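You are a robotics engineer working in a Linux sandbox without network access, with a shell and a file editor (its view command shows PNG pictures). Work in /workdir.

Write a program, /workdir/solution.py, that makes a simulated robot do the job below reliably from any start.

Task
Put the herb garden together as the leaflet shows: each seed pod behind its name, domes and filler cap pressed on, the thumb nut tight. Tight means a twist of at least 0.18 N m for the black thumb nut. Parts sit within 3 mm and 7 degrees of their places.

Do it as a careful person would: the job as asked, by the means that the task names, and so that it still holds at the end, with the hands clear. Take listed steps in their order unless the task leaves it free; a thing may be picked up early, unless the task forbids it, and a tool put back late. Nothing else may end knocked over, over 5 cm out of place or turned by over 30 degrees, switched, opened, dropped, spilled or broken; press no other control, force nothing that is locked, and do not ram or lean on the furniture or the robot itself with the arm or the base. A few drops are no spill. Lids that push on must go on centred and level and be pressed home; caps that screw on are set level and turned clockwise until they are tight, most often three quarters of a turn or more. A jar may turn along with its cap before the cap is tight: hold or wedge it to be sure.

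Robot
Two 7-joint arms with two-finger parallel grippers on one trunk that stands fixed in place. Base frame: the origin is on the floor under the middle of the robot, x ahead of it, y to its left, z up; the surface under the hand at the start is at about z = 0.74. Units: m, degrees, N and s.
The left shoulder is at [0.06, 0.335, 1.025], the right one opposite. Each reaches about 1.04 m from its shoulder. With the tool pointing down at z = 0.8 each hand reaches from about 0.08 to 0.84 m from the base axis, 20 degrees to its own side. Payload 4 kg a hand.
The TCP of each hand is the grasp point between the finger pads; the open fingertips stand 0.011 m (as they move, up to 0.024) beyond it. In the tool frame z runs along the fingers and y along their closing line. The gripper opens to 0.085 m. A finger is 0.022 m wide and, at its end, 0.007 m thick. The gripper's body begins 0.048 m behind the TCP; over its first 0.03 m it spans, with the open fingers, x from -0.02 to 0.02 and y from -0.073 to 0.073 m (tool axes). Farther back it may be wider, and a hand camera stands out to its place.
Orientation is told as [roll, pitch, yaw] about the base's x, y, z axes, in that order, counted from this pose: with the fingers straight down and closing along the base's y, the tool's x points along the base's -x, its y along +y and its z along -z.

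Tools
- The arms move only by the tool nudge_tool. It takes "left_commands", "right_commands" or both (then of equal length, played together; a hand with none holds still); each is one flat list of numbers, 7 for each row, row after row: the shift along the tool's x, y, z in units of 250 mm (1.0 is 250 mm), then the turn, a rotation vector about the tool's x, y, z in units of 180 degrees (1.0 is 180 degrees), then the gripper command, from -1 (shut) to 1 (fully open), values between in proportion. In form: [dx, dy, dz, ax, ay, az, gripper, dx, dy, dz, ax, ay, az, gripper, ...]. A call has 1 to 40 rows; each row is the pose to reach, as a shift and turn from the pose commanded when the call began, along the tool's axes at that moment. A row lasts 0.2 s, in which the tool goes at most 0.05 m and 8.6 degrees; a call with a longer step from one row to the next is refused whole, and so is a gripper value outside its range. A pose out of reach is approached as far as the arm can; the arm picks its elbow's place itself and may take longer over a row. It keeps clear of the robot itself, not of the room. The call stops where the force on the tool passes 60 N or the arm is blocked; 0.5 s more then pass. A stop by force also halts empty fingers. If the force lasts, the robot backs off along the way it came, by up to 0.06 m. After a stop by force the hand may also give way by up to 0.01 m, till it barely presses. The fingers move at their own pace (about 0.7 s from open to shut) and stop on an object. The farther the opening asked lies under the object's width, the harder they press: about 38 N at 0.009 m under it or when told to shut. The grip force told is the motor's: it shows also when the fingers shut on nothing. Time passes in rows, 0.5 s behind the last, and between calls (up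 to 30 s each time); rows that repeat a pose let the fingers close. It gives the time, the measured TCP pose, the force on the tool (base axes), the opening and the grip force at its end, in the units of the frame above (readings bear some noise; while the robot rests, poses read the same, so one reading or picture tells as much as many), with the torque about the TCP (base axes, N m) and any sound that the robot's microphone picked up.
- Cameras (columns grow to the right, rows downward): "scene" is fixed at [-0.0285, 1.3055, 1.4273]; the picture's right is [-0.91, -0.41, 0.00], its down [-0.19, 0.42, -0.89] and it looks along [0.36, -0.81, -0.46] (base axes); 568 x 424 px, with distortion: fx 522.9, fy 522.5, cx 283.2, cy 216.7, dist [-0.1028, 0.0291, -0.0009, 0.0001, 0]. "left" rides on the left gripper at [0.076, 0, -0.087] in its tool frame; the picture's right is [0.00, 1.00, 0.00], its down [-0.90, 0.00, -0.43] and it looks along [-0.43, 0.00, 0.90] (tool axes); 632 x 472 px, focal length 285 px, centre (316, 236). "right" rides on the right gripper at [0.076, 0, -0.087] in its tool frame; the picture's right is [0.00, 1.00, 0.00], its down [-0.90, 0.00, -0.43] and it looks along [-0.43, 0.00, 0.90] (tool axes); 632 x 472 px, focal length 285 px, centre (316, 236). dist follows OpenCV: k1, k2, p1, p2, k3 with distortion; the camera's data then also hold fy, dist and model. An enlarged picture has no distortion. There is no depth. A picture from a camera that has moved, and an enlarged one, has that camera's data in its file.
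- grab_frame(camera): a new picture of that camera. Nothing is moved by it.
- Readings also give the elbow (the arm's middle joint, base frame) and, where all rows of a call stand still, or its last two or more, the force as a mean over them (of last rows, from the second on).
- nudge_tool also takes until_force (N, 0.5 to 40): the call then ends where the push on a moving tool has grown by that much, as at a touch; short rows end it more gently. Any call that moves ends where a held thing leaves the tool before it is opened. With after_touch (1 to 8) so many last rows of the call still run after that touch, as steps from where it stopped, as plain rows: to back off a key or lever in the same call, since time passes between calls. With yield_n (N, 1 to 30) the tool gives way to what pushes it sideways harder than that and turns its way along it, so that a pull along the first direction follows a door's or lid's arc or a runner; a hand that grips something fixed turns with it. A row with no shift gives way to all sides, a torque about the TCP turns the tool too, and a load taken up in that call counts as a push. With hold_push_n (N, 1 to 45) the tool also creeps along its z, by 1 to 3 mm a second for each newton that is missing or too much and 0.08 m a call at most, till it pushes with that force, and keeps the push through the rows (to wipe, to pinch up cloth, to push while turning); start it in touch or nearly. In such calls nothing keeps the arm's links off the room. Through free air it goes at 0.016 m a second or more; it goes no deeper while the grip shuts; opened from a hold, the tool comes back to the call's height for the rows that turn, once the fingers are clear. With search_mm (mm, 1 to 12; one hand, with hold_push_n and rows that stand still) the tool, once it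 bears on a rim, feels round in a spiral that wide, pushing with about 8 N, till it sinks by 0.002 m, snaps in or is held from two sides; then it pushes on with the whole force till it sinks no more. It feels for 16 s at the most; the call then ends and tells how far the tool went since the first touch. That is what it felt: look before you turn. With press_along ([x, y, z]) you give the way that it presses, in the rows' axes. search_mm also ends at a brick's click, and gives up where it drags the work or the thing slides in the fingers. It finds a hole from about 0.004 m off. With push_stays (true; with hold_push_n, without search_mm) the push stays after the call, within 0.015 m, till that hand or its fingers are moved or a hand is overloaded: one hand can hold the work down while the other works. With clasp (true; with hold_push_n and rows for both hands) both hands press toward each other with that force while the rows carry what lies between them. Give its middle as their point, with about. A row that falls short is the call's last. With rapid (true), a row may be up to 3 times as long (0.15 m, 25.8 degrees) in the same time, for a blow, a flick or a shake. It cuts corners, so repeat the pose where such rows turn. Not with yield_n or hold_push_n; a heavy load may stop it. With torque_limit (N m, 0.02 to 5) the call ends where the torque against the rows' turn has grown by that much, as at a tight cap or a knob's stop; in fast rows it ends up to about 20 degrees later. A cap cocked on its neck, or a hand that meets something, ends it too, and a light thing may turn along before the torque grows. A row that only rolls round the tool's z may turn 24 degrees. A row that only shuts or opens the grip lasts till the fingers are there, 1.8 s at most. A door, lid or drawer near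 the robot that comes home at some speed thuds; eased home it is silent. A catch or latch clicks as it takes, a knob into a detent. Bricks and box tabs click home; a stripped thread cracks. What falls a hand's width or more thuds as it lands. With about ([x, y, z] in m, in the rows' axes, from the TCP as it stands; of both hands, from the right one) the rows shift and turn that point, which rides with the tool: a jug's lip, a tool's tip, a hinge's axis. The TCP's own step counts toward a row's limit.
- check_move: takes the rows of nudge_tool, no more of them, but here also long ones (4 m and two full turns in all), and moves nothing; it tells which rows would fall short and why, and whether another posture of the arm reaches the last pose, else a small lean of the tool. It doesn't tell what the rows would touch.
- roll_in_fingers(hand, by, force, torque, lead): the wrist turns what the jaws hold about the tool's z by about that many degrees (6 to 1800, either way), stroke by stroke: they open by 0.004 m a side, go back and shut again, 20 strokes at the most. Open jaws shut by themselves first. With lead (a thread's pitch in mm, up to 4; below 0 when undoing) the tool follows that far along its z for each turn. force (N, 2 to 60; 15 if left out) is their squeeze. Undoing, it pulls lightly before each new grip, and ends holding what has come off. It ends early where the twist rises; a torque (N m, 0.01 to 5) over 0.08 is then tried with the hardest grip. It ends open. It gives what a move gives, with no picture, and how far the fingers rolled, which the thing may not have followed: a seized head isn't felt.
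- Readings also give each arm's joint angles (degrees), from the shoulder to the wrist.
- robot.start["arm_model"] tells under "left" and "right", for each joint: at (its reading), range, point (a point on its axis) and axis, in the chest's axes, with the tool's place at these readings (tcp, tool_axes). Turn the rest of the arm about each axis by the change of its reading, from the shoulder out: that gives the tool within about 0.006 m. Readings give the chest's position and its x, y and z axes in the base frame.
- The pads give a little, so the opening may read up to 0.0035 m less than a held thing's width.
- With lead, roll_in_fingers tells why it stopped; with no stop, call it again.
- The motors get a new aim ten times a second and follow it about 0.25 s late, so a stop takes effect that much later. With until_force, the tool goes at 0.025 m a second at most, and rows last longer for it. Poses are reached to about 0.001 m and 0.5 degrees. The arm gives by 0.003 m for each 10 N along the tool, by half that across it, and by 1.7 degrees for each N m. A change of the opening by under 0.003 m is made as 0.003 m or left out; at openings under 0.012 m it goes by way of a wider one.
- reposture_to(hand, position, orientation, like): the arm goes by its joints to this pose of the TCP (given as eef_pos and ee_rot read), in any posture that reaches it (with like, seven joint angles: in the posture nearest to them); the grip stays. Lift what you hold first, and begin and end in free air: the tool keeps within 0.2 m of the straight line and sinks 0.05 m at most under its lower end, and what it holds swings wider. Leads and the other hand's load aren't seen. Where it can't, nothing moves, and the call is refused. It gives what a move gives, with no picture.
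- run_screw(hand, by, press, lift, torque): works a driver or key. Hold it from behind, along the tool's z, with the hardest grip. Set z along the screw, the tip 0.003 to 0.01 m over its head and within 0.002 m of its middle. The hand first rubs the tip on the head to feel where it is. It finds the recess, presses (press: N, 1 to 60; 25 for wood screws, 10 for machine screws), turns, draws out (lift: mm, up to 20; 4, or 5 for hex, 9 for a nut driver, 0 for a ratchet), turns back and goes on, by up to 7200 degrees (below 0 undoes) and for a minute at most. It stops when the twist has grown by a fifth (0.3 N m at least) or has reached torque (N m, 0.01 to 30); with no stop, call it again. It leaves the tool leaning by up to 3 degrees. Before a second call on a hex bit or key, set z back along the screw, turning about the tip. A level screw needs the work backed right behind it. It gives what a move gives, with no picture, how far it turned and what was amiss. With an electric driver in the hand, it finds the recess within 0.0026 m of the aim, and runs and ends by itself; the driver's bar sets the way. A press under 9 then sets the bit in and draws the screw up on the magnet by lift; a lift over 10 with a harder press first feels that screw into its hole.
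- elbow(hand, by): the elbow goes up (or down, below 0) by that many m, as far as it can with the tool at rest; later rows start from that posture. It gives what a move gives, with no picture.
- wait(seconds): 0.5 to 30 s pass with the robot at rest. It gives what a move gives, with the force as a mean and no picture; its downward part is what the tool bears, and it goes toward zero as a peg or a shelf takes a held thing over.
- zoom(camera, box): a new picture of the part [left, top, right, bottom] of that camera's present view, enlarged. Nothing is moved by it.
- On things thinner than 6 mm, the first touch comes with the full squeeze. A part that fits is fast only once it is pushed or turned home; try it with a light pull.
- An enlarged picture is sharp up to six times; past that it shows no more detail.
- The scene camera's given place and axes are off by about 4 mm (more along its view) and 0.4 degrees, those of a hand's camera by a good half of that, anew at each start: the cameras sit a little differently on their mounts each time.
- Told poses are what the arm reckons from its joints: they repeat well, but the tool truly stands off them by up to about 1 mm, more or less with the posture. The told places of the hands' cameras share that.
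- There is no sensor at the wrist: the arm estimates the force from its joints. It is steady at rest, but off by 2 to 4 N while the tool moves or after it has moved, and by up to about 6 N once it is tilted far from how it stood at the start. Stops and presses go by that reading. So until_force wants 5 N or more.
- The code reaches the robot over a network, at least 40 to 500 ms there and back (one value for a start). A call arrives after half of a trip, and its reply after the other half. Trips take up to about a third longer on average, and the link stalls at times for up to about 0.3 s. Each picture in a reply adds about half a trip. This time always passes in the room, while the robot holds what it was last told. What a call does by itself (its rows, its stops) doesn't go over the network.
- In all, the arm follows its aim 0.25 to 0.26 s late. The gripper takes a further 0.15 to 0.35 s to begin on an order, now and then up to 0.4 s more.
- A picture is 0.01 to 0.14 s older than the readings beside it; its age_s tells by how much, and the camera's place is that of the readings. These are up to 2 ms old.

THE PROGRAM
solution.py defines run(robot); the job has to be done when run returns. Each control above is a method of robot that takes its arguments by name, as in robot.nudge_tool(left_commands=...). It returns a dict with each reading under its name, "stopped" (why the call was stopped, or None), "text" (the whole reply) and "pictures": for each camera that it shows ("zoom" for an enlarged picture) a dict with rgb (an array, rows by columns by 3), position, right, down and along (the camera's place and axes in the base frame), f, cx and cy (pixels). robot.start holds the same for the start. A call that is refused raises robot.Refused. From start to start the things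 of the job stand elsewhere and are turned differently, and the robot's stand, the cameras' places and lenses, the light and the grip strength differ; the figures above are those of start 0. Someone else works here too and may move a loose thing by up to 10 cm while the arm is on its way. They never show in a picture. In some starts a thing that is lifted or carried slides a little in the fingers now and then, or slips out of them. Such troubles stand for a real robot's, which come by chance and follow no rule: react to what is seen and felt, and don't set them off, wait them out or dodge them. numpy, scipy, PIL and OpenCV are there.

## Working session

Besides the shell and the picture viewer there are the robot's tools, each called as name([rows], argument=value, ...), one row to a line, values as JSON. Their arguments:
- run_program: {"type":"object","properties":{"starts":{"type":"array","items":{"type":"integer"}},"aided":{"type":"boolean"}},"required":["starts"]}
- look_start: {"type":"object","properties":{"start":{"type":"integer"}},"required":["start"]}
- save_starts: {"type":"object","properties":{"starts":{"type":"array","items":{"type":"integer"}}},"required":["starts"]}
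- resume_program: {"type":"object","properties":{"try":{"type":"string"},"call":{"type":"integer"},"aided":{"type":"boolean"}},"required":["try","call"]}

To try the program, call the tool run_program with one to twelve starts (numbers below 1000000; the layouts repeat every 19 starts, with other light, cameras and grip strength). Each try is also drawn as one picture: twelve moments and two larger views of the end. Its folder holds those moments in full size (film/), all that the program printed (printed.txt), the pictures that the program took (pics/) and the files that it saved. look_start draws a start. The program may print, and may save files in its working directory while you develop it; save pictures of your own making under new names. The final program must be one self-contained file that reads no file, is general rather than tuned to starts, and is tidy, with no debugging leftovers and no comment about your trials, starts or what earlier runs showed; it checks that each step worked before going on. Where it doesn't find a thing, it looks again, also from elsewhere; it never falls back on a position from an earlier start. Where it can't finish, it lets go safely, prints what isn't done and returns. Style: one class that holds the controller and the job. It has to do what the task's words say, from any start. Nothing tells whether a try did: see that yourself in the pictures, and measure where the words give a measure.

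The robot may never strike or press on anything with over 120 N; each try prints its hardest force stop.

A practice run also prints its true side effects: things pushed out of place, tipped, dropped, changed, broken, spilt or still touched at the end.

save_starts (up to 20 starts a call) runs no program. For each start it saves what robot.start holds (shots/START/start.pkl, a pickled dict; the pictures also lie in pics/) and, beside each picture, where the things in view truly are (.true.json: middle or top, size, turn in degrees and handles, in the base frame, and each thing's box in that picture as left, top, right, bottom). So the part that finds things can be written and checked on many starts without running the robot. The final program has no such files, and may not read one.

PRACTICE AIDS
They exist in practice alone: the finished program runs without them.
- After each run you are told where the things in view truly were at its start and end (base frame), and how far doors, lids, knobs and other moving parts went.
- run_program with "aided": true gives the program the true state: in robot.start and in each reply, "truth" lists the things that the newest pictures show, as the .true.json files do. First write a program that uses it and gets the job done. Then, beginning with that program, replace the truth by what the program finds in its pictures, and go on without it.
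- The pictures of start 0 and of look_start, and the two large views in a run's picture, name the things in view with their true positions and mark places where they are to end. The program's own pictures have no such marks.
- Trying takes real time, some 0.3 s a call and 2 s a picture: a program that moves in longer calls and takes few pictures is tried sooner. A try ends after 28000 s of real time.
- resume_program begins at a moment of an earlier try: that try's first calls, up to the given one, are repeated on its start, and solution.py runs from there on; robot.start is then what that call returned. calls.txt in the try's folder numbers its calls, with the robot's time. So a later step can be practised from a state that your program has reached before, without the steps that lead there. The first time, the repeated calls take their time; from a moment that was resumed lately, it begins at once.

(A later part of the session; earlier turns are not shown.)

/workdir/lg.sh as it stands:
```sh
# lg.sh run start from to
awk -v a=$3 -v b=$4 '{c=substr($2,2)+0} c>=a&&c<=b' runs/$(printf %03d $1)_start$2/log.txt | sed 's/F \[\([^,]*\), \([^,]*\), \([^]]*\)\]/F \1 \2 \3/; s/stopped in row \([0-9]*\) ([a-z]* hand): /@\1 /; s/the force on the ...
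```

```bash
cd /workdir && cat src/c_find.py src/z_dev.py src/x_run.py; cat dry.py
```

```text
    # ---------------------------------------------------------------- finding things

    def look(self, hand, at=None, field=None):
        """A new view from a hand's camera, enlarged round a point if a field width is given."""
        if field is None:
            return self.make_view(hand, self.call('grab_frame', camera=hand)['pictures'][hand])
        wide = self.robot.start['pictures'][hand]
        size = np.array(wide['rgb'].shape[1::-1])
        camera = Record(pose=self.tool(hand) @ CAMERA, focal=wide['f'], centre=size / 2)
        distance = np.linalg.norm(at - camera.pose[:3, 3])
        half = size / 2 * np.clip(field * camera.focal / distance / size[1], 1 / 5, 1)
        middle = np.clip(self.project(camera, np.asarray(at)), half, size - half)
        box = [int(round(edge)) for edge in (*(middle - half), *(middle + half))]
        return self.make_view(hand, self.call('zoom', camera=hand, box=box)['pictures']['zoom'])

    def find(self, kind, views, area):
        """The pose of the most likely thing of a kind within a polygon, or None."""
        shape, large = self.shapes[kind], kind in LARGE
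        stances = [self.frame(z=TABLE, yaw=turn) for turn in (range(0, 360, 5) if large else (0,))]
        slack, reach = ((10, 10, 3, 0, 0, 5), 14) if large else ((4, 4, 0, 0, 0, 0), 6)
        best, best_score = None, .3
        for pose in self.proposals(shape, stances, views, area, 7 if large else 4):
            fits = [(self.fit(shape, pose, [view], slack, reach), view) for view in views]
            weights = [result.shown ** 2 for result, _ in fits]
            scores = [result.shown and self.likeness(shape, result.pose, view) for result, view in fits]
            score = np.dot(weights, scores) / (sum(weights) + .05)
            self.scores.append(score) #DEV
            if score > best_score:
                best, best_score = pose, score
        return None if best is None else self.fit(shape, best, views, np.multiply(slack, (1, 1, 0, 1, 1, 1)), reach).pose

    def missing(self):
        known = [part.kind for part in self.parts]
        return [kind for kind, count in KIT.items() for _ in range(count - known.count(kind))]

    def take_stock(self, views, kinds):
        """Adds the things of these kinds that the views show to the known parts."""
        views = [self.without(view, self.parts, by_colour=True) for view in views]
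        for kind in kinds:
            pose = self.find(kind, views, self.mat)
            if pose is not None:
                new = [Record(kind=kind, pose=pose, place=None)]
                if kind == 'holder':
                    new.append(Record(kind='post', pose=self.shifted(pose, z=HOLDER_FLOOR), place=None))
                self.parts += new
                views = [self.without(view, new, by_colour=True) for view in views]

    def overview(self, hand, spots):
        """Views from high over these (x, y to the hand's own side, lean), for either hand."""
        views = []
        for x, y, lean in spots:
            spot = np.array([x, y * np.sign(SHOULDERS[hand][1]), TABLE + 360])
            yaw = self.heading(spot - SHOULDERS[hand]) + 180
            self.travel(hand, self.within_reach(hand, self.tool_pose(*spot, 0, lean, yaw)), WIDEST)
            views.append(self.look(hand))
        return views

    def survey(self):
        """Finds everything on the table and calibrates both cameras on the way."""
        views = [self.make_view(hand, self.robot.start['pictures'][hand]) for hand in HANDS]
        views += self.overview('right', SURVEY_SPOTS) + self.overview('left', SURVEY_SPOTS)
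        self.mat = self.find_mat(views)
        self.complete(views, LARGE)
        for hand in HANDS:
            views += self.calibrate(hand)
        for view in views:
            view.pose = view.told @ self.mount[view.hand]
        for part in self.parts:
            if part.kind != 'post':
                part.pose = self.fit(self.shapes[part.kind], part.pose, views, (5, 5, 0, 0, 0, 3)).pose
        self.part('post').pose = self.shifted(self.part('holder').pose, z=HOLDER_FLOOR)
        self.complete(views, KIT)
        return views

    def complete(self, views, kinds):
        """Looks for what is missing of these kinds, from other places too if need be."""
        for hand, spots in ((None, ()), *product(HANDS, (OTHER_SPOTS,))):
            wanted = [kind for kind in self.missing() if kind in kinds]
            if wanted:
                views += self.overview(hand, spots)
                self.take_stock(views, wanted)

    def calibrate(self, hand):
        """Finds how the camera sits on the hand from views of the deck at two turns and heights."""
        deck = self.part('deck')
        probes = np.array(list(product((-100, 100), (-50, 50), (DECK_TOP,))), float)
        views, sights = [], []
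        for yaw, height in ((180, 380), (180, 190), (0, 190)):
            pose = self.tool_pose(*deck.pose[:2, 3], TABLE + height, yaw=yaw)
            self.travel(hand, self.within_reach(hand, pose @ self.frame(-76 + height / 8, 0, 87)), WIDEST)
            views.append(self.look(hand))
            result = self.fit(self.shapes['deck'], deck.pose, views[-1:], (9, 9, 4, .5, .5, 3), 10)
            if result.match < .7:
                raise self.Setback('the deck was not seen well enough to calibrate on')
            sights.append(self.apply(np.linalg.inv(views[-1].pose) @ result.pose, probes))

        def misfit(x):
            truth = self.apply(deck.pose @ self.frame(x[6], x[7], yaw=x[8]), probes)
            errors = [self.apply(view.told @ self.frame(*x[:6]), sight) - truth
                      for view, sight in zip(views, sights)]
            return np.r_[np.ravel(np.array(errors) * (1, 1, .5)) / .6, x[:3] / 2.5, x[3:6] / .25]

        solution = least_squares(misfit, np.zeros(9))
        self.mount[hand] = self.frame(*solution.x[:6])
        return views

    def part(self, kind):
        for part in self.parts:
            if part.kind == kind:
                return part
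        raise self.Setback(f'no {kind} was found')

    def forget(self, part):
        self.parts = [other for other in self.parts if other is not part]

    def settle(self):
        """Lets the seated parts follow what they sit on."""
        for part in self.seated:
            part.pose = part.place.base.pose @ part.place.pose

    def locate(self, part, view):
        """Measures a loose part in a close view; False if it is not where it was thought to be."""
        shape = self.shapes[part.kind]
        if part.kind == 'post':
            result = self.fit_around(self.shapes['post head'], part.pose, view, (2, 2, 0, 0, 0, 1.5), 4)
            found = result.match > .75
        else:
            others = [other for other in self.parts if other is not part and other.kind != 'post']
            view = self.without(view, others, by_colour=True)
            result = self.fit(shape, part.pose, [view], (8, 8, 0, 0, 0, 0 if part.kind in ROUND else 4), 7)
            found = result.match > .6 and result.shown > .2 and self.likeness(shape, result.pose, view) > .3
        if found:
            part.pose = result.pose
        return found

    def relocate(self, part, view):
        """Looks for a loose part that has gone from its place: near by first, then everywhere."""
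        self.forget(part)
        area = part.pose[:2, 3] + 130 * np.array([(-1, -1), (1, -1), (1, 1), (-1, 1)])
        pose = self.find(part.kind, [self.without(view, self.parts, by_colour=True)], area)
        if pose is None:
            raise self.Setback(f'the {part.kind} is no longer where it was')
        part.pose = pose
        self.parts.append(part)

    def locate_base(self, hand, place, view):
        """Measures, with the part in hand, the thing that it goes on."""
        base = place.base
        others = [part for part in self.parts if part.place and part.kind not in ('deck', 'hood', base.kind)]
        view = self.without(view, others + [self.held[hand].part])
        if base.kind == 'deck':
            result = self.fit(self.shapes['seated deck'], base.pose, [view], (6, 6, 0, 0, 0, 2))
        elif base.kind == 'trough':
            result = self.fit(self.shapes['trough'], base.pose, [view], (6, 6, 0, 0, 0, 2))
        elif base.kind == 'post':
            result = self.fit_around(self.shapes['post head'], base.pose, view, (2, 2, 0, 0, 0, 1.5), 4)
        else:
            result = self.fit(self.shapes['hood'][1::2], base.pose, [view], (3, 3, 1, 2, 2, 2), 5,
                              base.pose @ self.frame(0, HUB_Y, HUB_TOP))
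        if result.match < .5 or result.shown < .15:
            raise self.Setback(f'the {base.kind} is not where it was')
        if base.kind == 'deck':
            self.part('trough').pose = result.pose @ np.linalg.inv(base.place.pose)
        elif base.place:
            base.place.pose = np.linalg.inv(base.place.base.pose) @ result.pose
        base.pose = result.pose
        self.settle()

    def locate_held(self, hand, view):
        """Measures how the part sits in the fingers now; it may have slid down or swung between them."""
        hold = self.held[hand]
        kind, pose = hold.part.kind, view.tool @ hold.pose
        about = self.shifted(view.tool, *self.apply(pose, GRIPS[kind].pinch) - view.tool[:3, 3])
        best, best_score = pose, .35
        for swing, slide in product(sorted(range(-24, 25, 3), key=abs), (0, 4, 8, 12)):
            guess = self.shifted(about @ self.frame(pitch=swing) @ np.linalg.inv(about) @ pose, z=-slide)
            slack = .7, .5, 1.5 if slide else .3, .2, 1.2 if swing else .3, .3
            handicap = .1 * (slide > 0) + .25 * (swing != 0) + (slide + abs(swing)) / 400
            if best_score < 1 - handicap:
                result = self.fit(self.shapes[kind], guess, [view], slack, 3, about)
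                score = result.match - handicap - np.linalg.norm(result.pose[:2, 3] - guess[:2, 3]) ** 2 / 60
                if score > best_score:
                    best, best_score = result.pose, score
        self.scores = best_score #DEV
        hold.pose, hold.part.pose = np.linalg.inv(view.tool) @ best, best



import pickle, time, traceback
class Dev(HerbGarden):
    n=0
    def __init__(s,robot):
        s.logf=open('log.txt','w'); s.T0=time.time(); s.truths={}; s.tag=''; s.ncall=0
        super().__init__(robot)
    def log(s,*a): print(f"{s.state['t']:.0f} c{s.ncall}",*a,file=s.logf,flush=True)
    def call(s,control,**kw):
        s.ncall+=1
        try: r=super().call(control,**kw)
        except s.Setback as e: s.log('REFUSED',e); raise
        heard=[l for l in r['text'].split('\n') if l.startswith('heard')]
        if control=='nudge_tool':
            h='left' if 'left_commands' in kw else 'right'; o={k:v for k,v in kw.items() if 'commands' not in k and k!='press_along'}
            s.log('  .',h[0],len(kw[h+'_commands'])//7,o or '',(np.array(r[h+'_eef_pos'])*1000).round(1).tolist(),r[h+'_ee_rot'],'F',r[h+'_ft_force'],'Tz',r[h+'_wrist_torque'][2],'g',round(r[h+'_finger_gap']*1000,1),r[h+'_grip_force'],'q7',r[h+'_joint angles'][6],(r['stopped'] or '')[:110],heard or '')
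        return r
    def make_view(s,hand,picture):
        v=super().make_view(hand,picture); v.n=s.n
        d=dict(picture); d['jpg']=cv2.imencode('.png',d.pop('rgb'))[1]
        hold=s.held[hand]
        pickle.dump(dict(hand=hand,picture=d,state={k:x for k,x in s.state.items() if k not in('pictures','arm_model')},mount=s.mount,tag=s.tag,mat=dict(s.mat_colour),
            parts=[(p.kind,p.pose,bool(p.place)) for p in s.parts],hold=hold and (hold.part.kind,hold.pose)),open(f'v{s.n:03d}.pkl','wb'))
        s.log('view',s.n,hand,s.tag); s.n+=1
        return v
def ps(p): return np.r_[p[:3,3],Rotation.from_matrix(p[:3,:3]).as_euler('xyz',degrees=True)].round(1).tolist()
def wrap(name,show=lambda s,a,r:''):
    f=getattr(HerbGarden,name)
    def w(s,*a,**k):
        old,s.tag=s.tag,name; t=time.time()
        try: r=f(s,*a,**k)
        except Exception as e: s.log(name,'RAISED',repr(e)[:150]); raise
        finally: s.tag=old
        s.log(name,show(s,a,r),f'({time.time()-t:.0f}s)'); return r
    setattr(Dev,name,w)
def tru(s,part):
    c=[t for t in s.state.get('truth',[]) if part.kind in t['name']]
    if not c: return ''
    top=np.vstack([b.corners for b in s.shapes[part.kind]]); mid=s.apply(part.pose,(top.max(0)+top.min(0))/2)
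    t=min(c,key=lambda t:np.linalg.norm(np.array(t['centre'])*1000-mid))
    return f"err{(mid-np.array(t['centre'])*1000).round(1).tolist()} yaw{t['yaw']} tilt{t['tilt']}"
wrap('survey',lambda s,a,r:([(p.kind,ps(p.pose)) for p in s.parts],s.missing(),{h:ps(m) for h,m in s.mount.items()}))
wrap('plan_pick',lambda s,a,r:(a[0].kind,r and (r.hand,r.turn,r.lean,r.opening,round(float(r.cost),1))))
wrap('locate',lambda s,a,r:(a[0].kind,r,ps(a[0].pose),tru(s,a[0])))
wrap('relocate',lambda s,a,r:(a[0].kind,ps(a[0].pose),tru(s,a[0])))
wrap('locate_held',lambda s,a,r:(ps(s.held[a[0]].pose),tru(s,s.held[a[0]].part)))
wrap('locate_base',lambda s,a,r:(a[1].base.kind,ps(a[1].base.pose),tru(s,a[1].base)))
wrap('inspect',lambda s,a,r:(a[1].kind,tru(s,a[1])))
wrap('install',lambda s,a,r:a[0].kind+' ================')
for n in('is_tight','pick','aim','insert','draw_near','tighten','press_home','recover'): wrap(n)
def run(robot):
    g=Dev(robot)
    try: g.run()
    except Exception:
        g.log(traceback.format_exc()); print(traceback.format_exc()[-150:])
from tp import *
import sys,traceback
class Fake:
    class Refused(Exception): pass
def dry(s):
    g=G(s); g.robot=Fake(); g.mount,g.parts,g.mat=pickle.load(open(f'v/survey{s}.pkl','rb')); g.state=dict(g.state)
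    st=dict(t=0,calls=0,width=None); out=[]
    def call(control,**kw):
        h='left' if 'left_commands' in kw else 'right'; rows=np.reshape(kw[h+'_commands'],(-1,7))
        d=np.diff(np.vstack([np.zeros(7),rows]),axis=0); assert len(rows)<=40 and np.linalg.norm(d[:,:3],axis=1).max()<=.2 and abs(rows[:,6]).max()<=1
        r=rows[-1]; M=np.eye(4); M[:3,3]=r[:3]*250; M[:3,:3]=Rotation.from_rotvec(r[3:6]*np.pi).as_matrix(); T=g.tool(h)@M
        g.state[h+'_eef_pos']=T[:3,3]/1000; g.state[h+'_ee_rot']=Rotation.from_matrix((T@DOWN)[:3,:3]).as_euler('xyz',degrees=True)
        gap=(r[6]+1)/2*85; g.state[h+'_finger_gap']=max(gap,st['width'] or 0)/1000; g.state[h+'_grip_force']=20; g.state[h+'_wrist_torque']=[0,0,.5]
        g.state[h+'_joint angles']=[0]*6+[(g.swing(h,T)-180)*(-1 if h=='left' else 1)]
        st['t']+=len(rows)*.2+.7; st['calls']+=1
        return dict(stopped=None)
    g.call=call; g.look=lambda *a:None; g.locate=lambda *a:True; g.complete=g.locate_held=g.locate_base=lambda *a:None
    g.survey=lambda:None; g.read_labels=lambda v:list(HERBS)
    pp=g.plan_pick
    def plan_pick(part,place,*a):
        r=pp(part,place,*a); st['width']=GRIPS[part.kind].width
        out.append(f"{part.kind[:4]}:{r.hand[0]}{r.lean or ''}{'' if place.base else '~'}({r.cost:.0f})" if r else part.kind+':none'); return r
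    g.plan_pick=plan_pick
    def rec(): raise SystemExit
    g.recover=rec
    t=time.time(); p0=g.part('trough').pose
    try: g.run()
    except SystemExit: pass
    print(s,f"{time.time()-t:.0f}s sim{st['t']:.0f} calls{st['calls']} drag{(g.part('trough').pose-p0)[:2,3]}",*out,flush=True)
for s in sys.argv[1:]: dry(int(s))
```

```bash
cd /workdir && ls; ls runs | tail -20; cat runs/015_start21/printed.txt | head -30; ls runs/015_start21 | head -8; sh lg.sh 15 21 0 100 | head -130
```

```text
col.py
dry.py
e1.py
e2.py
e3.py
e4.py
e5.py
e6.py
e7.py
e8.py
e9.py
ed.py
head.py
lay.py
lg.sh
meas.py
mk.sh
mont.py
moved.py
mv.py
pics
runs
shots
solution.py
src
start0
t1.py
t10.py
t11.py
t12.py
t13.py
t14.py
t15.py
t16.py
t17.py
t18.py
t19.py
t2.py
t3.py
t4.py
t5.py
t6.py
t7.py
t8.py
t9.py
tp.py
tr.py
v
vw.py
012_start6
012_start7
012_start9
013_start0
013_start4
013_start9
014_start0
014_start9
015_start20
015_start21
015_start23
015_start25
015_start26
015_start27
015_start30
015_start32
015_start34
015_start35
015_start36
015_start37
dome: the right hand was stopped: stopped in row 2 (right hand): the held thing left the tool; the commanded pose is now the measured one
cap: the deck is not where it was
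cap: the left hand was stopped: stopped in row 1 (left hand): the held thing left the tool; the commanded pose is now the measured one
calls.txt
film
film.png
log.txt
pics
printed.txt
solution.py
v000.pkl
c0 view 0 left survey
c0 view 1 right survey
c1   . l 16  400.0 520.9 1069.6 0.0 -0.1 118.4 F -0.5 0.3 -0.2 g 85.3 0.0  
c2   . r 20  400.0 -130.4 1100.0 0.1 0.0 -149.1 F -0.7 1.8 0.2 g 85.3 0.1  
c3 view 2 right survey
c4   . r 5  590.3 -129.1 1100.2 -0.1 19.6 -158.8 F -0.2 0.4 0.0 g 85.3 0.1  
c5 view 3 right survey
c6   . r 9  590.2 -450.1 1098.5 -0.4 20.3 167.5 F -2.8 1.3 0.6 g 85.3 0.1  
c7 view 4 right survey
c8   . r 5  419.9 -500.6 1100.9 0.1 0.3 155.7 F 0.3 0.8 0.3 g 85.3 0.1  
c9 view 5 right survey
c10   . r 2  399.1 -519.6 1069.5 0.2 -0.4 151.8 F -0.9 2.0 0.8 g 85.3 0.1  
c11   . l 10  400.4 129.8 1099.9 0.2 -0.2 149.0 F -1.1 0.7 -1.0 g 85.3 0.0  
c12 view 6 left survey
c13   . l 5  590.8 129.6 1100.9 0.1 20.1 158.7 F -0.4 0.3 0.3 g 85.3 0.1  
c14 view 7 left survey
c15   . l 9  588.4 450.5 1101.7 0.1 20.2 -167.8 F -1.2 0.4 -0.8 g 85.3 0.1  
c16 view 8 left survey
c17   . l 5  420.4 499.7 1099.7 -0.5 0.1 -155.1 F -1.2 0.6 -0.9 g 85.3 0.0  
c18 view 9 left survey
c19   . l 13  425.6 -9.2 1034.6 0.4 0.1 180.0 F -1.1 1.0 -1.4 g 85.3 0.1  
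c20 view 10 left survey
c21   . l 5  402.0 -5.7 843.4 -0.3 0.1 -179.9 F -0.4 0.4 -0.8 g 85.3 0.1  
c22 view 11 left survey
c23   . l 21  490.6 -6.9 843.2 -0.1 0.5 28.8 F -1.4 0.6 0.1 g 85.3 0.1  
c24   . l 4  507.4 -7.9 843.3 -0.4 0.0 -0.4 F -1.1 -0.1 0.3 g 85.3 0.2  
c25 view 12 left survey
c26   . l 16  397.6 519.8 1072.7 0.0 -0.3 118.9 F -0.8 0.2 0.0 g 85.3 0.0  
c27   . r 13  428.6 -8.7 1034.0 0.0 0.2 179.7 F -1.4 0.3 -0.4 g 85.3 0.1  
c28 view 13 right survey
c29   . r 5  402.7 -6.1 843.2 -0.1 0.1 -179.8 F -0.5 1.6 0.1 g 85.3 0.2  
c30 view 14 right survey
c31   . r 21  494.3 -7.1 842.8 0.2 0.3 -22.4 F -0.8 0.7 -1.2 g 85.3 0.1  
c32   . r 3  506.3 -7.4 843.3 0.2 0.3 0.1 F -0.5 0.7 0.3 g 85.3 0.0  
c33 view 15 right survey
c33 survey ((deck 451.9 -8.8 740.0 -0.0 0.0 -91.3) (trough 718.2 -57.6 740.0 0.0 -0.0 167.4) (leaflet 813.5 285.9 740.0 0.0 -0.0 -80.7) (hood 565.2 35
c33 plan_pick (deck (right 270 -8 30 5.3))
c34   . r 21  462.2 -8.1 852.5 0.3 -6.7 -152.6 F -0.5 0.3 -0.3 g 30.4 0.0  
c35   . r 4  454.4 -8.3 853.5 0.4 -7.6 178.4 F 0.4 0.4 1.3 g 30.4 0.1  
c36 view 16 right pick
c36 locate (deck np.True_ 451.7 -9.1 740.0 -0.0 0.0 -91.5 err-0.3 -0.1 0.0 yaw-91.0 tilt0)
c37   . r 4  452.8 -8.5 802.7 -0.4 -8.3 178.7 F -0.7 1.3 -0.3 g 30.4 0.1  
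c38 view 17 right pick
c38 locate (deck np.True_ 451.5 -9.4 740.0 -0.0 0.0 -91.4 err-0.5 -0.4 0.0 yaw-91.0 tilt0)
c39   . r 7 uf: 6 453.8 -10.1 777.2 0.3 -8.0 178.6 F 0.7 1.2 0.2 g 30.4 0.1  
c40   . r 1  453.8 -10.2 777.5 0.2 -8.0 178.6 F -0.4 1.6 1.2 g 14.0 37.6  
c41   . r 19  681.1 -36.4 1006.5 0.2 -8.2 77.3 F -1.0 1.3 -3.0 g 14.0 36.6  
c42 view 18 right aim
c42 locate_held (4.2 0.7 37.7 -172.2 -0.2 90.1 err-0.5 -0.2 0.5 yaw167.0 tilt0)
c42 locate_base (trough 718.1 -58.0 740.0 0.0 -0.0 167.4 err0.1 -1.1 0.0 yaw167.0 tilt0)
c43   . r 6  718.6 -59.2 865.6 0.1 -7.8 77.4 F -0.8 1.0 -1.3 g 14.0 36.4  
c44   . r 1  718.1 -59.7 857.4 0.2 -7.7 77.4 F -0.7 1.0 -1.0 g 14.0 36.3  
c45   . r 5 uf: 6 719.3 -58.1 841.7 0.1 -7.8 77.4 F -1.1 1.8 1.0 g 14.0 37.0 @5 TOUCH
c46   . r 19  543.4 -11.9 842.5 -0.4 -7.7 77.4 F 5.8 -2.1 -1.1 g 14.0 36.2  
c46 draw_near 
c47   . r 1  542.2 -11.2 842.1 -0.3 -7.6 77.4 F -0.3 0.5 -0.6 g 22.4 0.0  
c48   . r 2  538.9 -8.3 887.3 0.2 -7.7 77.3 F 0.8 1.6 -1.1 g 22.4 0.0  
c49 view 19 right inspect
c49 inspect (deck err-3.9 3.0 0.0 yaw168.0 tilt0)
c49 install deck ================
c49 plan_pick (basket (right 60 0 63 0.5))
c50   . r 8  402.8 -289.4 850.8 -0.2 0.1 60.2 F 0.4 1.0 0.2 g 63.7 0.0  
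c51 view 20 right pick
c51 locate (basket np.True_ 401.0 -289.1 740.0 0.0 -0.0 0.0 err-0.0 -0.1 -0.0 yaw-74.0 tilt0)
c52   . r 3  400.2 -289.0 822.6 0.3 0.1 59.7 F -0.6 0.8 0.3 g 63.7 0.1  
c53 view 21 right pick
c53 locate (basket np.True_ 400.7 -289.0 740.0 0.0 -0.0 0.0 err-0.3 0.0 -0.0 yaw-74.0 tilt0)
c54   . r 5 uf: 6 401.3 -289.7 806.4 -0.2 0.0 60.2 F 0.1 2.2 0.8 g 63.7 0.1  
c55   . r 1  401.3 -289.7 806.3 -0.2 0.0 60.2 F -0.4 0.6 -0.4 g 45.2 18.1  
c56   . r 16  661.9 22.3 902.4 -0.2 0.0 77.7 F -1.1 -0.3 0.7 g 45.2 18.1  
c57 view 22 right aim
c57 locate_held (-1.2 0.8 66.4 -179.6 -0.0 -119.8 err-0.4 0.4 -1.0 yaw-57.0 tilt0)
c57 locate_base (deck 541.7 -10.7 804.0 0.0 0.0 167.7 err-0.3 0.3 0.0 yaw168.0 tilt0)
c58   . r 6  656.9 -28.6 892.1 -0.2 0.3 77.6 F -0.3 0.5 -0.6 g 45.2 18.2  
c59   . r 1  657.1 -28.7 884.2 -0.2 0.3 78.1 F -0.7 0.5 1.3 g 45.2 17.4  
c60   . r 11 uf: 6 657.4 -29.2 835.3 -0.2 0.3 77.6 F -0.5 1.5 2.6 g 45.2 17.2 @11 TOUCH
c61   . r 1  657.4 -29.3 835.2 -0.2 0.3 77.6 F -0.7 1.3 2.2 g 54.9 0.2  
c62   . r 2  657.0 -29.1 880.3 -0.2 0.3 77.6 F 0.0 0.7 -0.2 g 54.9 0.0  
c63 view 23 right inspect
c63 inspect (basket err-0.3 1.2 0.0 yaw-57.0 tilt0)
c63 install basket ================
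c63 plan_pick (basket (right 135 0 63 0.7))
c64   . r 8  618.0 -264.3 851.0 -0.2 0.2 135.6 F 1.2 0.6 0.2 g 62.9 0.0  
c65 view 24 right pick
c65 locate (basket np.True_ 616.3 -264.6 740.0 0.0 -0.0 -0.0 err-0.7 -0.6 -0.0 yaw-113.0 tilt0)
c66   . r 3  616.5 -264.9 821.5 0.1 -0.2 134.8 F -0.7 -0.2 1.1 g 62.9 0.1  
c67 view 25 right pick
c67 locate (basket np.True_ 616.4 -264.7 740.0 0.0 -0.0 0.0 err-0.6 -0.7 -0.0 yaw-113.0 tilt0)
c68   . r 5 uf: 6 615.9 -264.5 806.3 0.0 0.2 134.8 F -0.6 1.5 0.4 g 62.9 0.0  
c69   . r 1  615.9 -264.6 806.4 0.0 0.2 134.8 F -0.1 1.5 0.8 g 46.3 17.5  
c70   . r 12  544.3 -2.8 918.8 0.2 0.2 167.2 F -0.8 0.8 0.8 g 46.3 17.1  
c71 view 26 right aim
c71 locate_held (-1.5 0.1 66.6 -179.5 -0.4 -45.2 err-0.8 -0.8 -0.9 yaw-81.0 tilt0)
c71 locate_base (deck 541.8 -11.3 804.0 0.0 0.0 167.6 err-0.2 -0.3 0.0 yaw168.0 tilt0)
c72   . r 7  593.6 -14.0 891.9 0.0 0.3 167.2 F -0.8 3.0 1.6 g 46.3 16.4  
c73   . r 1  593.2 -14.1 884.0 0.1 0.9 167.8 F -0.5 0.5 0.3 g 46.3 17.4  
c74   . r 11 uf: 6 593.7 -14.7 836.2 0.0 0.4 167.3 F -2.2 0.4 4.3 g 46.3 16.9  
c75   . r 1  593.5 -14.5 834.5 0.0 0.3 167.3 F -0.1 -0.2 0.2 g 55.6 0.1  
c76   . r 2  592.6 -14.8 880.2 -0.2 0.5 167.2 F -1.6 2.5 -0.2 g 55.6 0.0  
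c77 view 27 right inspect
c77 inspect (basket err-1.3 0.5 0.0 yaw-81.0 tilt0)
c77 install basket ================
c77 plan_pick (basket (right 135 0 63 0.1))
c78   . r 8  722.3 -277.2 850.3 -0.2 -0.3 135.2 F -2.0 2.3 0.6 g 63.7 0.1  
c79 view 28 right pick
c79 locate (basket np.True_ 720.6 -277.6 740.0 0.0 -0.0 -0.0 err-0.4 -0.6 -0.0 yaw-160.0 tilt0)
c80   . r 3  720.5 -277.5 821.6 0.4 0.1 134.8 F 0.0 0.5 1.5 g 63.7 0.1  
c81 view 29 right pick
c81 locate (basket np.True_ 720.6 -277.4 740.0 0.0 0.0 -0.0 err-0.4 -0.4 -0.0 yaw-160.0 tilt0)
c82   . r 5 uf: 6 720.7 -277.6 806.3 -0.2 0.4 134.8 F -1.1 1.6 0.9 g 63.7 0.1  
c83   . r 1  720.6 -277.5 806.5 -0.3 0.4 135.3 F -0.6 0.6 0.6 g 46.8 17.3  
c84   . r 19  446.6 18.3 903.4 -0.5 0.2 167.6 F -0.6 0.9 0.5 g 46.8 16.9  
c85 view 30 right aim
c85 locate_held (-0.5 1.3 66.6 -179.9 -0.6 -44.7 err-0.7 -0.4 -0.2 yaw-127.0 tilt0)
c85 locate_base (deck 542.8 -11.6 804.0 0.0 0.0 167.5 err-0.2 -0.6 0.0 yaw168.0 tilt0)
c86   . r 6  496.1 8.1 892.6 -0.1 0.3 167.7 F -0.4 1.1 0.7 g 46.8 17.5  
c87   . r 1  494.6 7.3 883.6 -0.4 0.8 167.7 F -1.3 1.0 0.0 g 46.8 17.3  
c88   . r 11 uf: 6 496.1 8.8 836.4 -0.2 0.2 167.7 F -1.5 0.8 5.2 g 46.8 16.9  
c89   . r 1  496.0 8.8 836.4 -0.1 0.2 167.7 F -1.0 1.9 0.6 g 54.9 0.1  
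c90   . r 2  495.5 8.5 880.1 -0.3 0.4 167.7 F 0.3 1.8 -1.7 g 54.9 0.2  
c91 view 31 right inspect
c91 inspect (basket err-0.7 -1.9 0.0 yaw-127.0 tilt0)
c91 install basket ================
c91 plan_pick (basket (right 180 8 63 3.8))
c92   . r 11  795.2 -311.8 850.2 -0.2 7.7 -179.7 F -0.4 0.9 1.7 g 62.9 0.1  
c93 view 32 right pick
c93 locate (basket np.True_ 795.9 -313.5 740.0 -0.0 -0.0 -0.0 err-0.1 -1.5 -0.0 yaw-11.0 tilt0)
c94   . r 3  794.4 -314.6 825.0 0.2 8.4 179.7 F 0.1 1.2 1.2 g 62.9 0.0  
c95 view 33 right pick
c95 locate (basket np.True_ 795.7 -313.3 740.0 -0.0 0.0 -0.0 err-0.3 -1.3 -0.0 yaw-11.0 tilt0)
```

View /workdir/runs/015_start21/film.png

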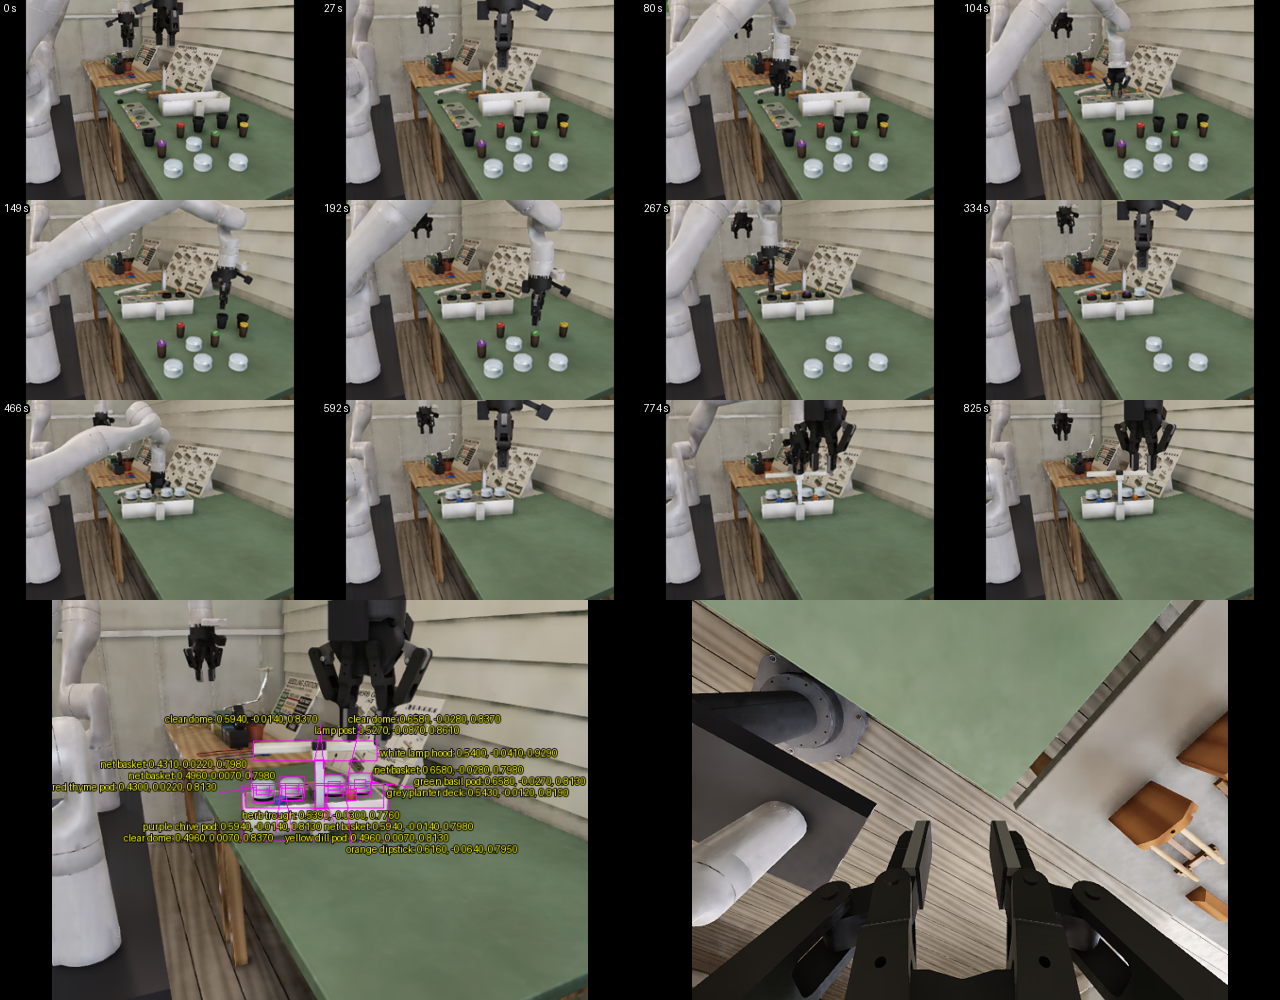

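```bash
cd /workdir && grep -n "install" runs/015_start21/log.txt | cut -c1-60 | tr '\n' ';'; echo; sh lg.sh 15 21 165 185 170; echo ......; sh lg.sh 15 21 345 440 170 | tail -95
```

```text
63:105 c49 install deck ================ (152s);87:127 c63 install basket ================ (95s);111:146 c77 install basket ================ (85s);135:167 c91 install basket ================ (71s);159:188 c105 install basket ================ (66s);183:211 c119 install basil ================ (65s);207:231 c133 install chive ================ (52s);231:254 c147 install dill ================ (62s);255:273 c161 install thyme ================ (49s);285:311 c180 install RAISED Setback('the right hand was stop;337:377 c220 install dome ================ (203s);362:407 c235 install dome ================ (128s);388:444 c251 install dome ================ (155s);405:471 c259 install RAISED Setback('the deck is not where i;464:561 c303 install RAISED Setback('the left hand was stopp;510:621 c338 install dipstick ================ (122s);535:651 c353 install post ================ (130s);560:673 c368 install hood ================ (88s);633:820 c427 install nut ================ (1016s);
c165 view 53 right pick
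c165 locate (dome np.True_ 410.3 -465.8 740.0 0.0 0.0 0.0 err0.3 -1.8 -0.0 yaw-56.0 tilt0)
c166   . r 8 uf: 6 409.7 -466.1 767.4 -0.2 -0.1 135.1 F -0.5 2.5 0.8 g 70.5 0.0  
c167   . r 1  410.6 -466.6 767.5 -0.2 0.0 135.0 F -1.3 2.5 0.1 g 53.6 17.8  
c168   . r 17  607.6 -29.8 886.6 0.1 0.0 -177.2 F 0.4 1.3 -0.9 g 53.6 18.5  
c169 view 54 right aim
c169 locate_held (-2.3 -0.1 28.2 179.9 -0.2 -45.0 err0.3 -0.8 -0.6 yaw-9.0 tilt0)
c169 locate_base (deck 542.5 -11.0 804.0 0.0 0.0 167.6 err-0.5 0.0 0.0 yaw168.0 tilt0)
c170   . r 4  659.3 -28.7 870.8 -0.5 0.2 -177.3 F -0.5 0.4 0.8 g 53.6 18.2  
c171   . r 1  659.7 -27.7 860.9 0.0 -0.1 -177.7 F -1.0 0.8 0.9 g 53.6 17.9  
c172   . r 5 uf: 6 660.3 -28.0 848.2 -0.5 0.1 -177.3 F 0.2 1.5 4.0 g 53.6 18.1  
c173   . r 8 hold_push_n: 22 661.4 -27.6 846.6 -0.6 0.7 -177.3 F -4.2 -0.9 20.8 g 53.6 17.9  
c174   . r 1  661.4 -27.3 845.8 -0.6 0.7 -177.3 F -1.2 1.8 -0.4 g 61.9 0.1  
c175   . r 2  659.9 -27.8 878.4 -0.4 0.1 -177.4 F -0.4 1.6 -1.0 g 61.9 0.0  
c176   . r 1  661.4 -29.7 880.9 -0.1 0.2 -177.5 F -1.0 -0.2 3.9 g 12.5 1.2  
c177   . r 4 uf: 6 659.2 -29.3 880.9 -0.1 0.4 -177.2 F -0.2 1.4 0.1 g 12.0 0.1 @4 TOUCH
c178   . r 12 hold_push_n: 45 660.5 -29.6 879.3 -0.1 1.0 -177.4 F -11.0 -7.2 45.2 g 11.7 12.9  heard: snap
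c179   . r 1  660.7 -30.1 879.5 0.1 0.7 -177.5 F -3.3 -3.6 21.2 g 9.1 5.4  
c179 press_home 
c180   . r 2  659.9 -29.4 908.2 -0.2 0.2 -177.3 F 0.0 1.5 -0.3 g 12.5 0.2 @2 the held thing left the tool; the commanded pose is now the measured one 
c180 inspect RAISED Setback(the right hand was stopped: @2 the held thing left the tool; the commanded pose is now the measured one)
c180 install RAISED Setback(the right hand was stopped: @2 the held thing left the tool; the commanded pose is now the measured one)
c181   . r 1  660.0 -29.4 908.9 -0.2 0.2 -177.3 F -0.4 1.4 -0.1 g 20.3 0.1  
c182   . r 2  659.5 -28.8 938.5 -0.2 0.3 -177.3 F -0.2 1.4 -0.5 g 20.3 0.2  
c183   . r 9  400.4 -131.0 1100.1 -0.2 0.2 -149.0 F -0.2 0.1 -1.2 g 84.8 0.0  
c184 view 55 right recover
c185   . r 5  590.3 -129.4 1099.5 0.1 19.5 -158.9 F -0.8 -0.2 -0.1 g 84.8 0.1  
......
c353 inspect (post err-0.2 0.8 0.5 yaw-102.0 tilt0)
c353 install post ================
c353 plan_pick (hood (left 270 0 40 1.0))
c354   . l 18  568.1 356.1 852.1 -0.2 0.1 114.5 F -1.2 -0.5 1.2 g 40.0 0.0  
c355 view 106 left pick
c355 locate (hood np.True_ 565.2 360.0 740.0 0.0 -0.0 -155.6 err-0.8 1.0 -0.0 yaw-156.0 tilt0)
c356   . l 5  566.6 356.5 790.8 -0.1 -0.1 114.1 F -1.1 0.5 1.7 g 40.0 0.2  
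c357 view 107 left pick
c357 locate (hood np.True_ 565.3 359.8 740.0 0.0 -0.0 -155.6 err-0.7 0.8 -0.0 yaw-156.0 tilt0)
c358   . l 6 uf: 6 567.3 356.7 766.7 -0.1 -0.1 114.6 F -1.2 -0.8 1.7 g 40.0 0.0  
c359   . l 1  567.2 356.8 766.7 -0.1 -0.1 114.6 F -1.2 -0.2 1.3 g 23.9 36.9  
c360   . l 15  544.2 -1.5 988.7 0.1 -0.2 78.1 F -0.1 1.1 -2.2 g 23.9 36.7  
c361 view 108 left aim
c361 locate_held (-2.5 0.8 26.3 179.7 -0.1 90.5 err-0.1 0.1 -0.6 yaw168.0 tilt0)
c362 view 109 left aim
c362 locate_base (post 525.3 -88.5 770.0 0.0 0.0 167.9 err-0.7 0.5 0.5 yaw-102.0 tilt0)
c363   . l 6  535.4 -47.0 993.6 0.1 0.7 78.1 F -0.8 -0.2 -0.3 g 23.9 36.5  
c364   . l 1  535.3 -45.4 984.6 0.0 0.3 78.6 F -1.2 0.5 -1.1 g 23.9 36.7  
c365   . l 10 uf: 6 535.1 -46.0 946.0 0.0 0.6 78.6 F -1.0 1.0 3.0 g 23.9 37.0  
c366   . l 1  535.5 -45.8 944.6 0.2 0.4 78.3 F -1.3 1.2 -1.4 g 32.5 0.1  
c367   . l 2  534.6 -46.3 989.6 0.2 0.4 78.3 F -0.7 -0.2 -0.1 g 32.5 0.0  
c368 view 110 left inspect
c368 inspect (hood err-2.1 -3.5 2.0 yaw168.0 tilt4)
c368 install hood ================
c368 plan_pick (nut (left 90 0 46 2.1))
c369   . l 13  411.9 187.5 853.7 0.1 -0.2 89.9 F -1.2 1.2 0.8 g 46.3 0.0  
c370 view 111 left pick
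c370 locate (nut np.True_ 411.7 188.2 740.0 0.0 -0.0 0.0 )
c371   . l 5  412.2 188.8 787.7 -0.2 0.0 90.0 F -1.5 0.8 0.3 g 46.3 0.0  
c372 view 112 left pick
c372 locate (nut np.True_ 411.7 188.6 740.0 0.0 -0.0 0.0 )
c373   . l 5 uf: 6 411.7 188.7 768.2 -0.2 0.0 89.9 F -1.2 -0.3 0.9 g 46.3 0.1  
c374   . l 1  411.8 188.5 768.2 0.3 -0.2 90.0 F -1.6 0.0 0.6 g 29.6 17.3  
c375   . l 30  502.9 -139.8 994.6 0.6 0.0 -112.3 F -0.9 0.2 0.4 g 29.1 17.3  
c376   . l 3  507.7 -155.2 990.4 0.5 -0.2 -104.8 F -0.8 0.4 1.2 g 29.1 17.4  
c377 view 113 left aim
c377 locate_held (1.5 -0.3 28.6 179.8 0.3 -90.0 )
c378 view 114 left aim
c378 locate_base (hood 536.2 -39.4 919.8 0.1 0.1 167.9 err-0.9 0.6 1.8 yaw168.0 tilt4)
c379   . l 6  525.9 -85.1 996.0 0.4 -0.4 -105.0 F 0.1 0.0 -0.7 g 29.1 16.6  
c380   . l 1  526.4 -86.2 986.8 0.4 -0.4 -105.0 F -1.7 0.1 -0.2 g 29.1 17.2  
c381   . l 4 uf: 6 526.0 -85.6 976.1 0.3 -0.4 -105.0 F -1.3 1.0 0.5 g 29.1 17.5 @4 TOUCH
c382   . l 13 hold_push_n: 5 526.6 -86.5 975.1 -0.4 -0.5 2.7 F -0.8 0.5 4.6 g 29.1 17.8  
c383   . l 1  526.7 -86.5 975.1 -0.4 -0.4 2.6 F -0.7 0.5 0.1 g 41.6 0.0  
c384   . l 12  526.4 -85.9 971.5 0.2 -0.4 -71.5 F -1.9 0.5 0.0 g 41.6 0.1  
c385   . l 1  526.5 -85.5 971.0 0.1 -0.3 -71.6 F -2.3 0.3 -0.3 g 29.9 17.9  
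c386   . l 12  527.2 -85.9 970.5 -0.6 0.1 18.2 F -0.4 -0.8 -0.1 g 29.9 17.4  
c387   . l 1  526.3 -85.6 970.5 -0.2 -0.3 18.3 F -0.5 0.8 0.1 g 42.1 0.0  
c388   . l 12  526.2 -86.1 970.7 0.1 -0.1 -72.0 F -1.1 -0.4 0.9 g 42.4 0.0  
c389   . l 1  526.5 -85.6 970.8 0.1 -0.1 -72.0 F -1.3 0.2 0.0 g 29.9 17.4  
c390   . l 12  527.2 -85.9 970.3 -0.7 0.0 17.8 F -0.3 -0.1 0.3 g 29.9 17.6  
c391   . l 1  526.7 -85.9 970.3 -0.3 -0.4 17.9 F -1.0 0.1 0.6 g 42.4 0.1  
c392   . l 12  526.1 -86.3 970.3 0.2 -0.2 -71.9 F -1.8 -0.2 0.5 g 42.4 0.0  
c393   . l 1  526.6 -85.3 970.3 0.2 -0.2 -72.0 F -1.2 -0.3 0.0 g 29.9 17.5  
c394   . l 12  526.9 -86.3 969.5 -0.5 -0.2 17.9 F 0.4 -0.3 -0.7 g 29.9 17.5  
c395   . l 1  526.8 -85.8 969.5 -0.1 -0.2 17.9 F -0.7 0.0 -0.8 g 42.4 0.0  
c396   . l 12  525.7 -86.2 969.3 0.2 0.0 -71.9 F -1.0 -0.7 0.6 g 42.4 0.1  
c397   . l 1  526.1 -85.4 969.3 0.2 0.0 -72.0 F -0.8 -0.1 0.7 g 29.9 17.8  
c398   . l 12  526.4 -85.6 968.8 -0.6 -0.2 17.9 F -0.2 -2.1 -0.6 g 29.9 17.1  
c399   . l 1  526.4 -85.5 968.9 -0.2 -0.3 17.9 F -1.5 0.8 0.4 g 42.4 0.1  
c400   . l 12  525.4 -86.3 968.7 0.1 -0.1 -72.1 F -1.4 0.0 0.2 g 42.4 0.0  
c401   . l 1  526.5 -85.9 968.2 0.2 -0.2 -72.3 F -1.2 0.3 -0.3 g 29.9 17.7  
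c402   . l 12  526.7 -85.8 967.7 -0.6 0.0 17.8 F 0.1 -1.4 -0.5 g 29.9 17.3  
c403   . l 1  525.3 -85.1 967.3 -0.2 0.0 17.8 F -1.9 0.2 -0.6 g 42.4 0.1  
c404   . l 12  524.6 -85.7 967.4 0.2 0.0 -72.1 F -1.4 0.3 -0.6 g 42.4 0.0  
c405   . l 1  525.8 -85.2 967.1 0.2 0.1 -72.0 F -0.5 0.7 -0.1 g 29.9 17.6  
c406   . l 12  525.7 -85.7 966.6 -0.6 -0.2 18.1 F -0.7 -1.2 -0.3 g 29.9 17.3  
c407   . l 1  525.3 -86.0 966.6 -0.4 -0.3 18.2 F -0.3 -1.2 -0.3 g 29.9 35.9  
c408   . l 2  525.6 -85.9 966.6 -0.4 -0.3 13.1 F -2.2 -0.2 -0.1 g 29.9 36.2  
c409   . l 2  526.2 -85.5 966.5 -0.5 -0.1 8.0 F -0.4 -1.2 0.0 g 29.9 36.0  
c409 is_tight 
c410   . l 1  525.5 -85.6 966.4 0.0 -0.3 8.0 F -0.8 0.8 0.7 g 42.1 0.0  
c411   . l 12  525.8 -85.4 966.0 0.2 -0.2 -72.0 F -1.3 0.0 0.1 g 42.1 0.0  
c412   . l 1  525.8 -85.3 966.8 0.1 -0.2 -72.0 F -1.1 -0.2 0.0 g 29.6 18.2  
c413   . l 12  526.9 -85.4 966.3 -0.6 0.2 17.8 F -1.9 -1.3 -0.3 g 29.6 17.3  
c414   . l 1  525.9 -85.3 966.2 -0.6 -0.1 17.8 F -1.7 -0.7 -0.2 g 29.6 35.3  
c415   . l 2  525.9 -85.6 966.2 -0.5 0.0 12.8 F -1.2 -0.8 -0.2 g 29.6 35.3  
c416   . l 2  525.7 -85.7 966.2 -0.5 -0.2 8.2 F -1.8 -1.7 0.8 g 29.6 34.8  
c416 is_tight 
c417   . l 1  525.5 -85.1 966.1 0.0 -0.5 7.7 F -0.8 0.0 -0.2 g 41.6 0.1  
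c418   . l 12  525.6 -85.7 965.6 0.2 -0.1 -71.9 F -1.8 -0.2 0.1 g 41.6 0.1  
c419   . l 1  525.7 -85.7 965.6 0.2 -0.1 -72.1 F -1.5 0.2 0.4 g 29.6 16.9  
c420   . l 12  526.0 -86.2 966.1 -0.5 0.1 17.9 F 0.6 -1.6 1.5 g 29.6 19.5  
c421   . l 1  525.7 -85.9 966.1 -0.5 -0.3 18.1 F 0.0 -1.8 1.6 g 29.6 35.1  
c422   . l 2  525.7 -86.0 966.1 -0.4 -0.2 13.3 F 0.4 -3.1 1.9 g 29.1 34.6  
c423   . l 2  525.9 -86.3 965.9 -0.4 -0.2 8.4 F 0.7 -2.8 2.6 g 29.6 33.5  
c424   . l 2  525.8 -86.4 965.9 -0.2 0.0 3.6 F 1.9 -2.4 2.0 g 29.6 33.6  
c424 is_tight 
c424 tighten 
c425   . l 1  525.8 -86.7 965.7 -0.1 0.0 3.7 F -1.2 0.9 -0.7 g 38.0 0.0  
c426   . l 2  526.0 -86.0 1009.8 -0.1 0.1 2.8 F -1.1 0.3 -0.2 g 38.0 0.0  
c427 view 115 left inspect
c427 inspect (nut )
c427 install nut ================
c428   . l 16  399.0 520.4 1069.5 -0.2 -0.1 118.8 F -0.7 0.4 -0.3 g 38.0 0.1  
```

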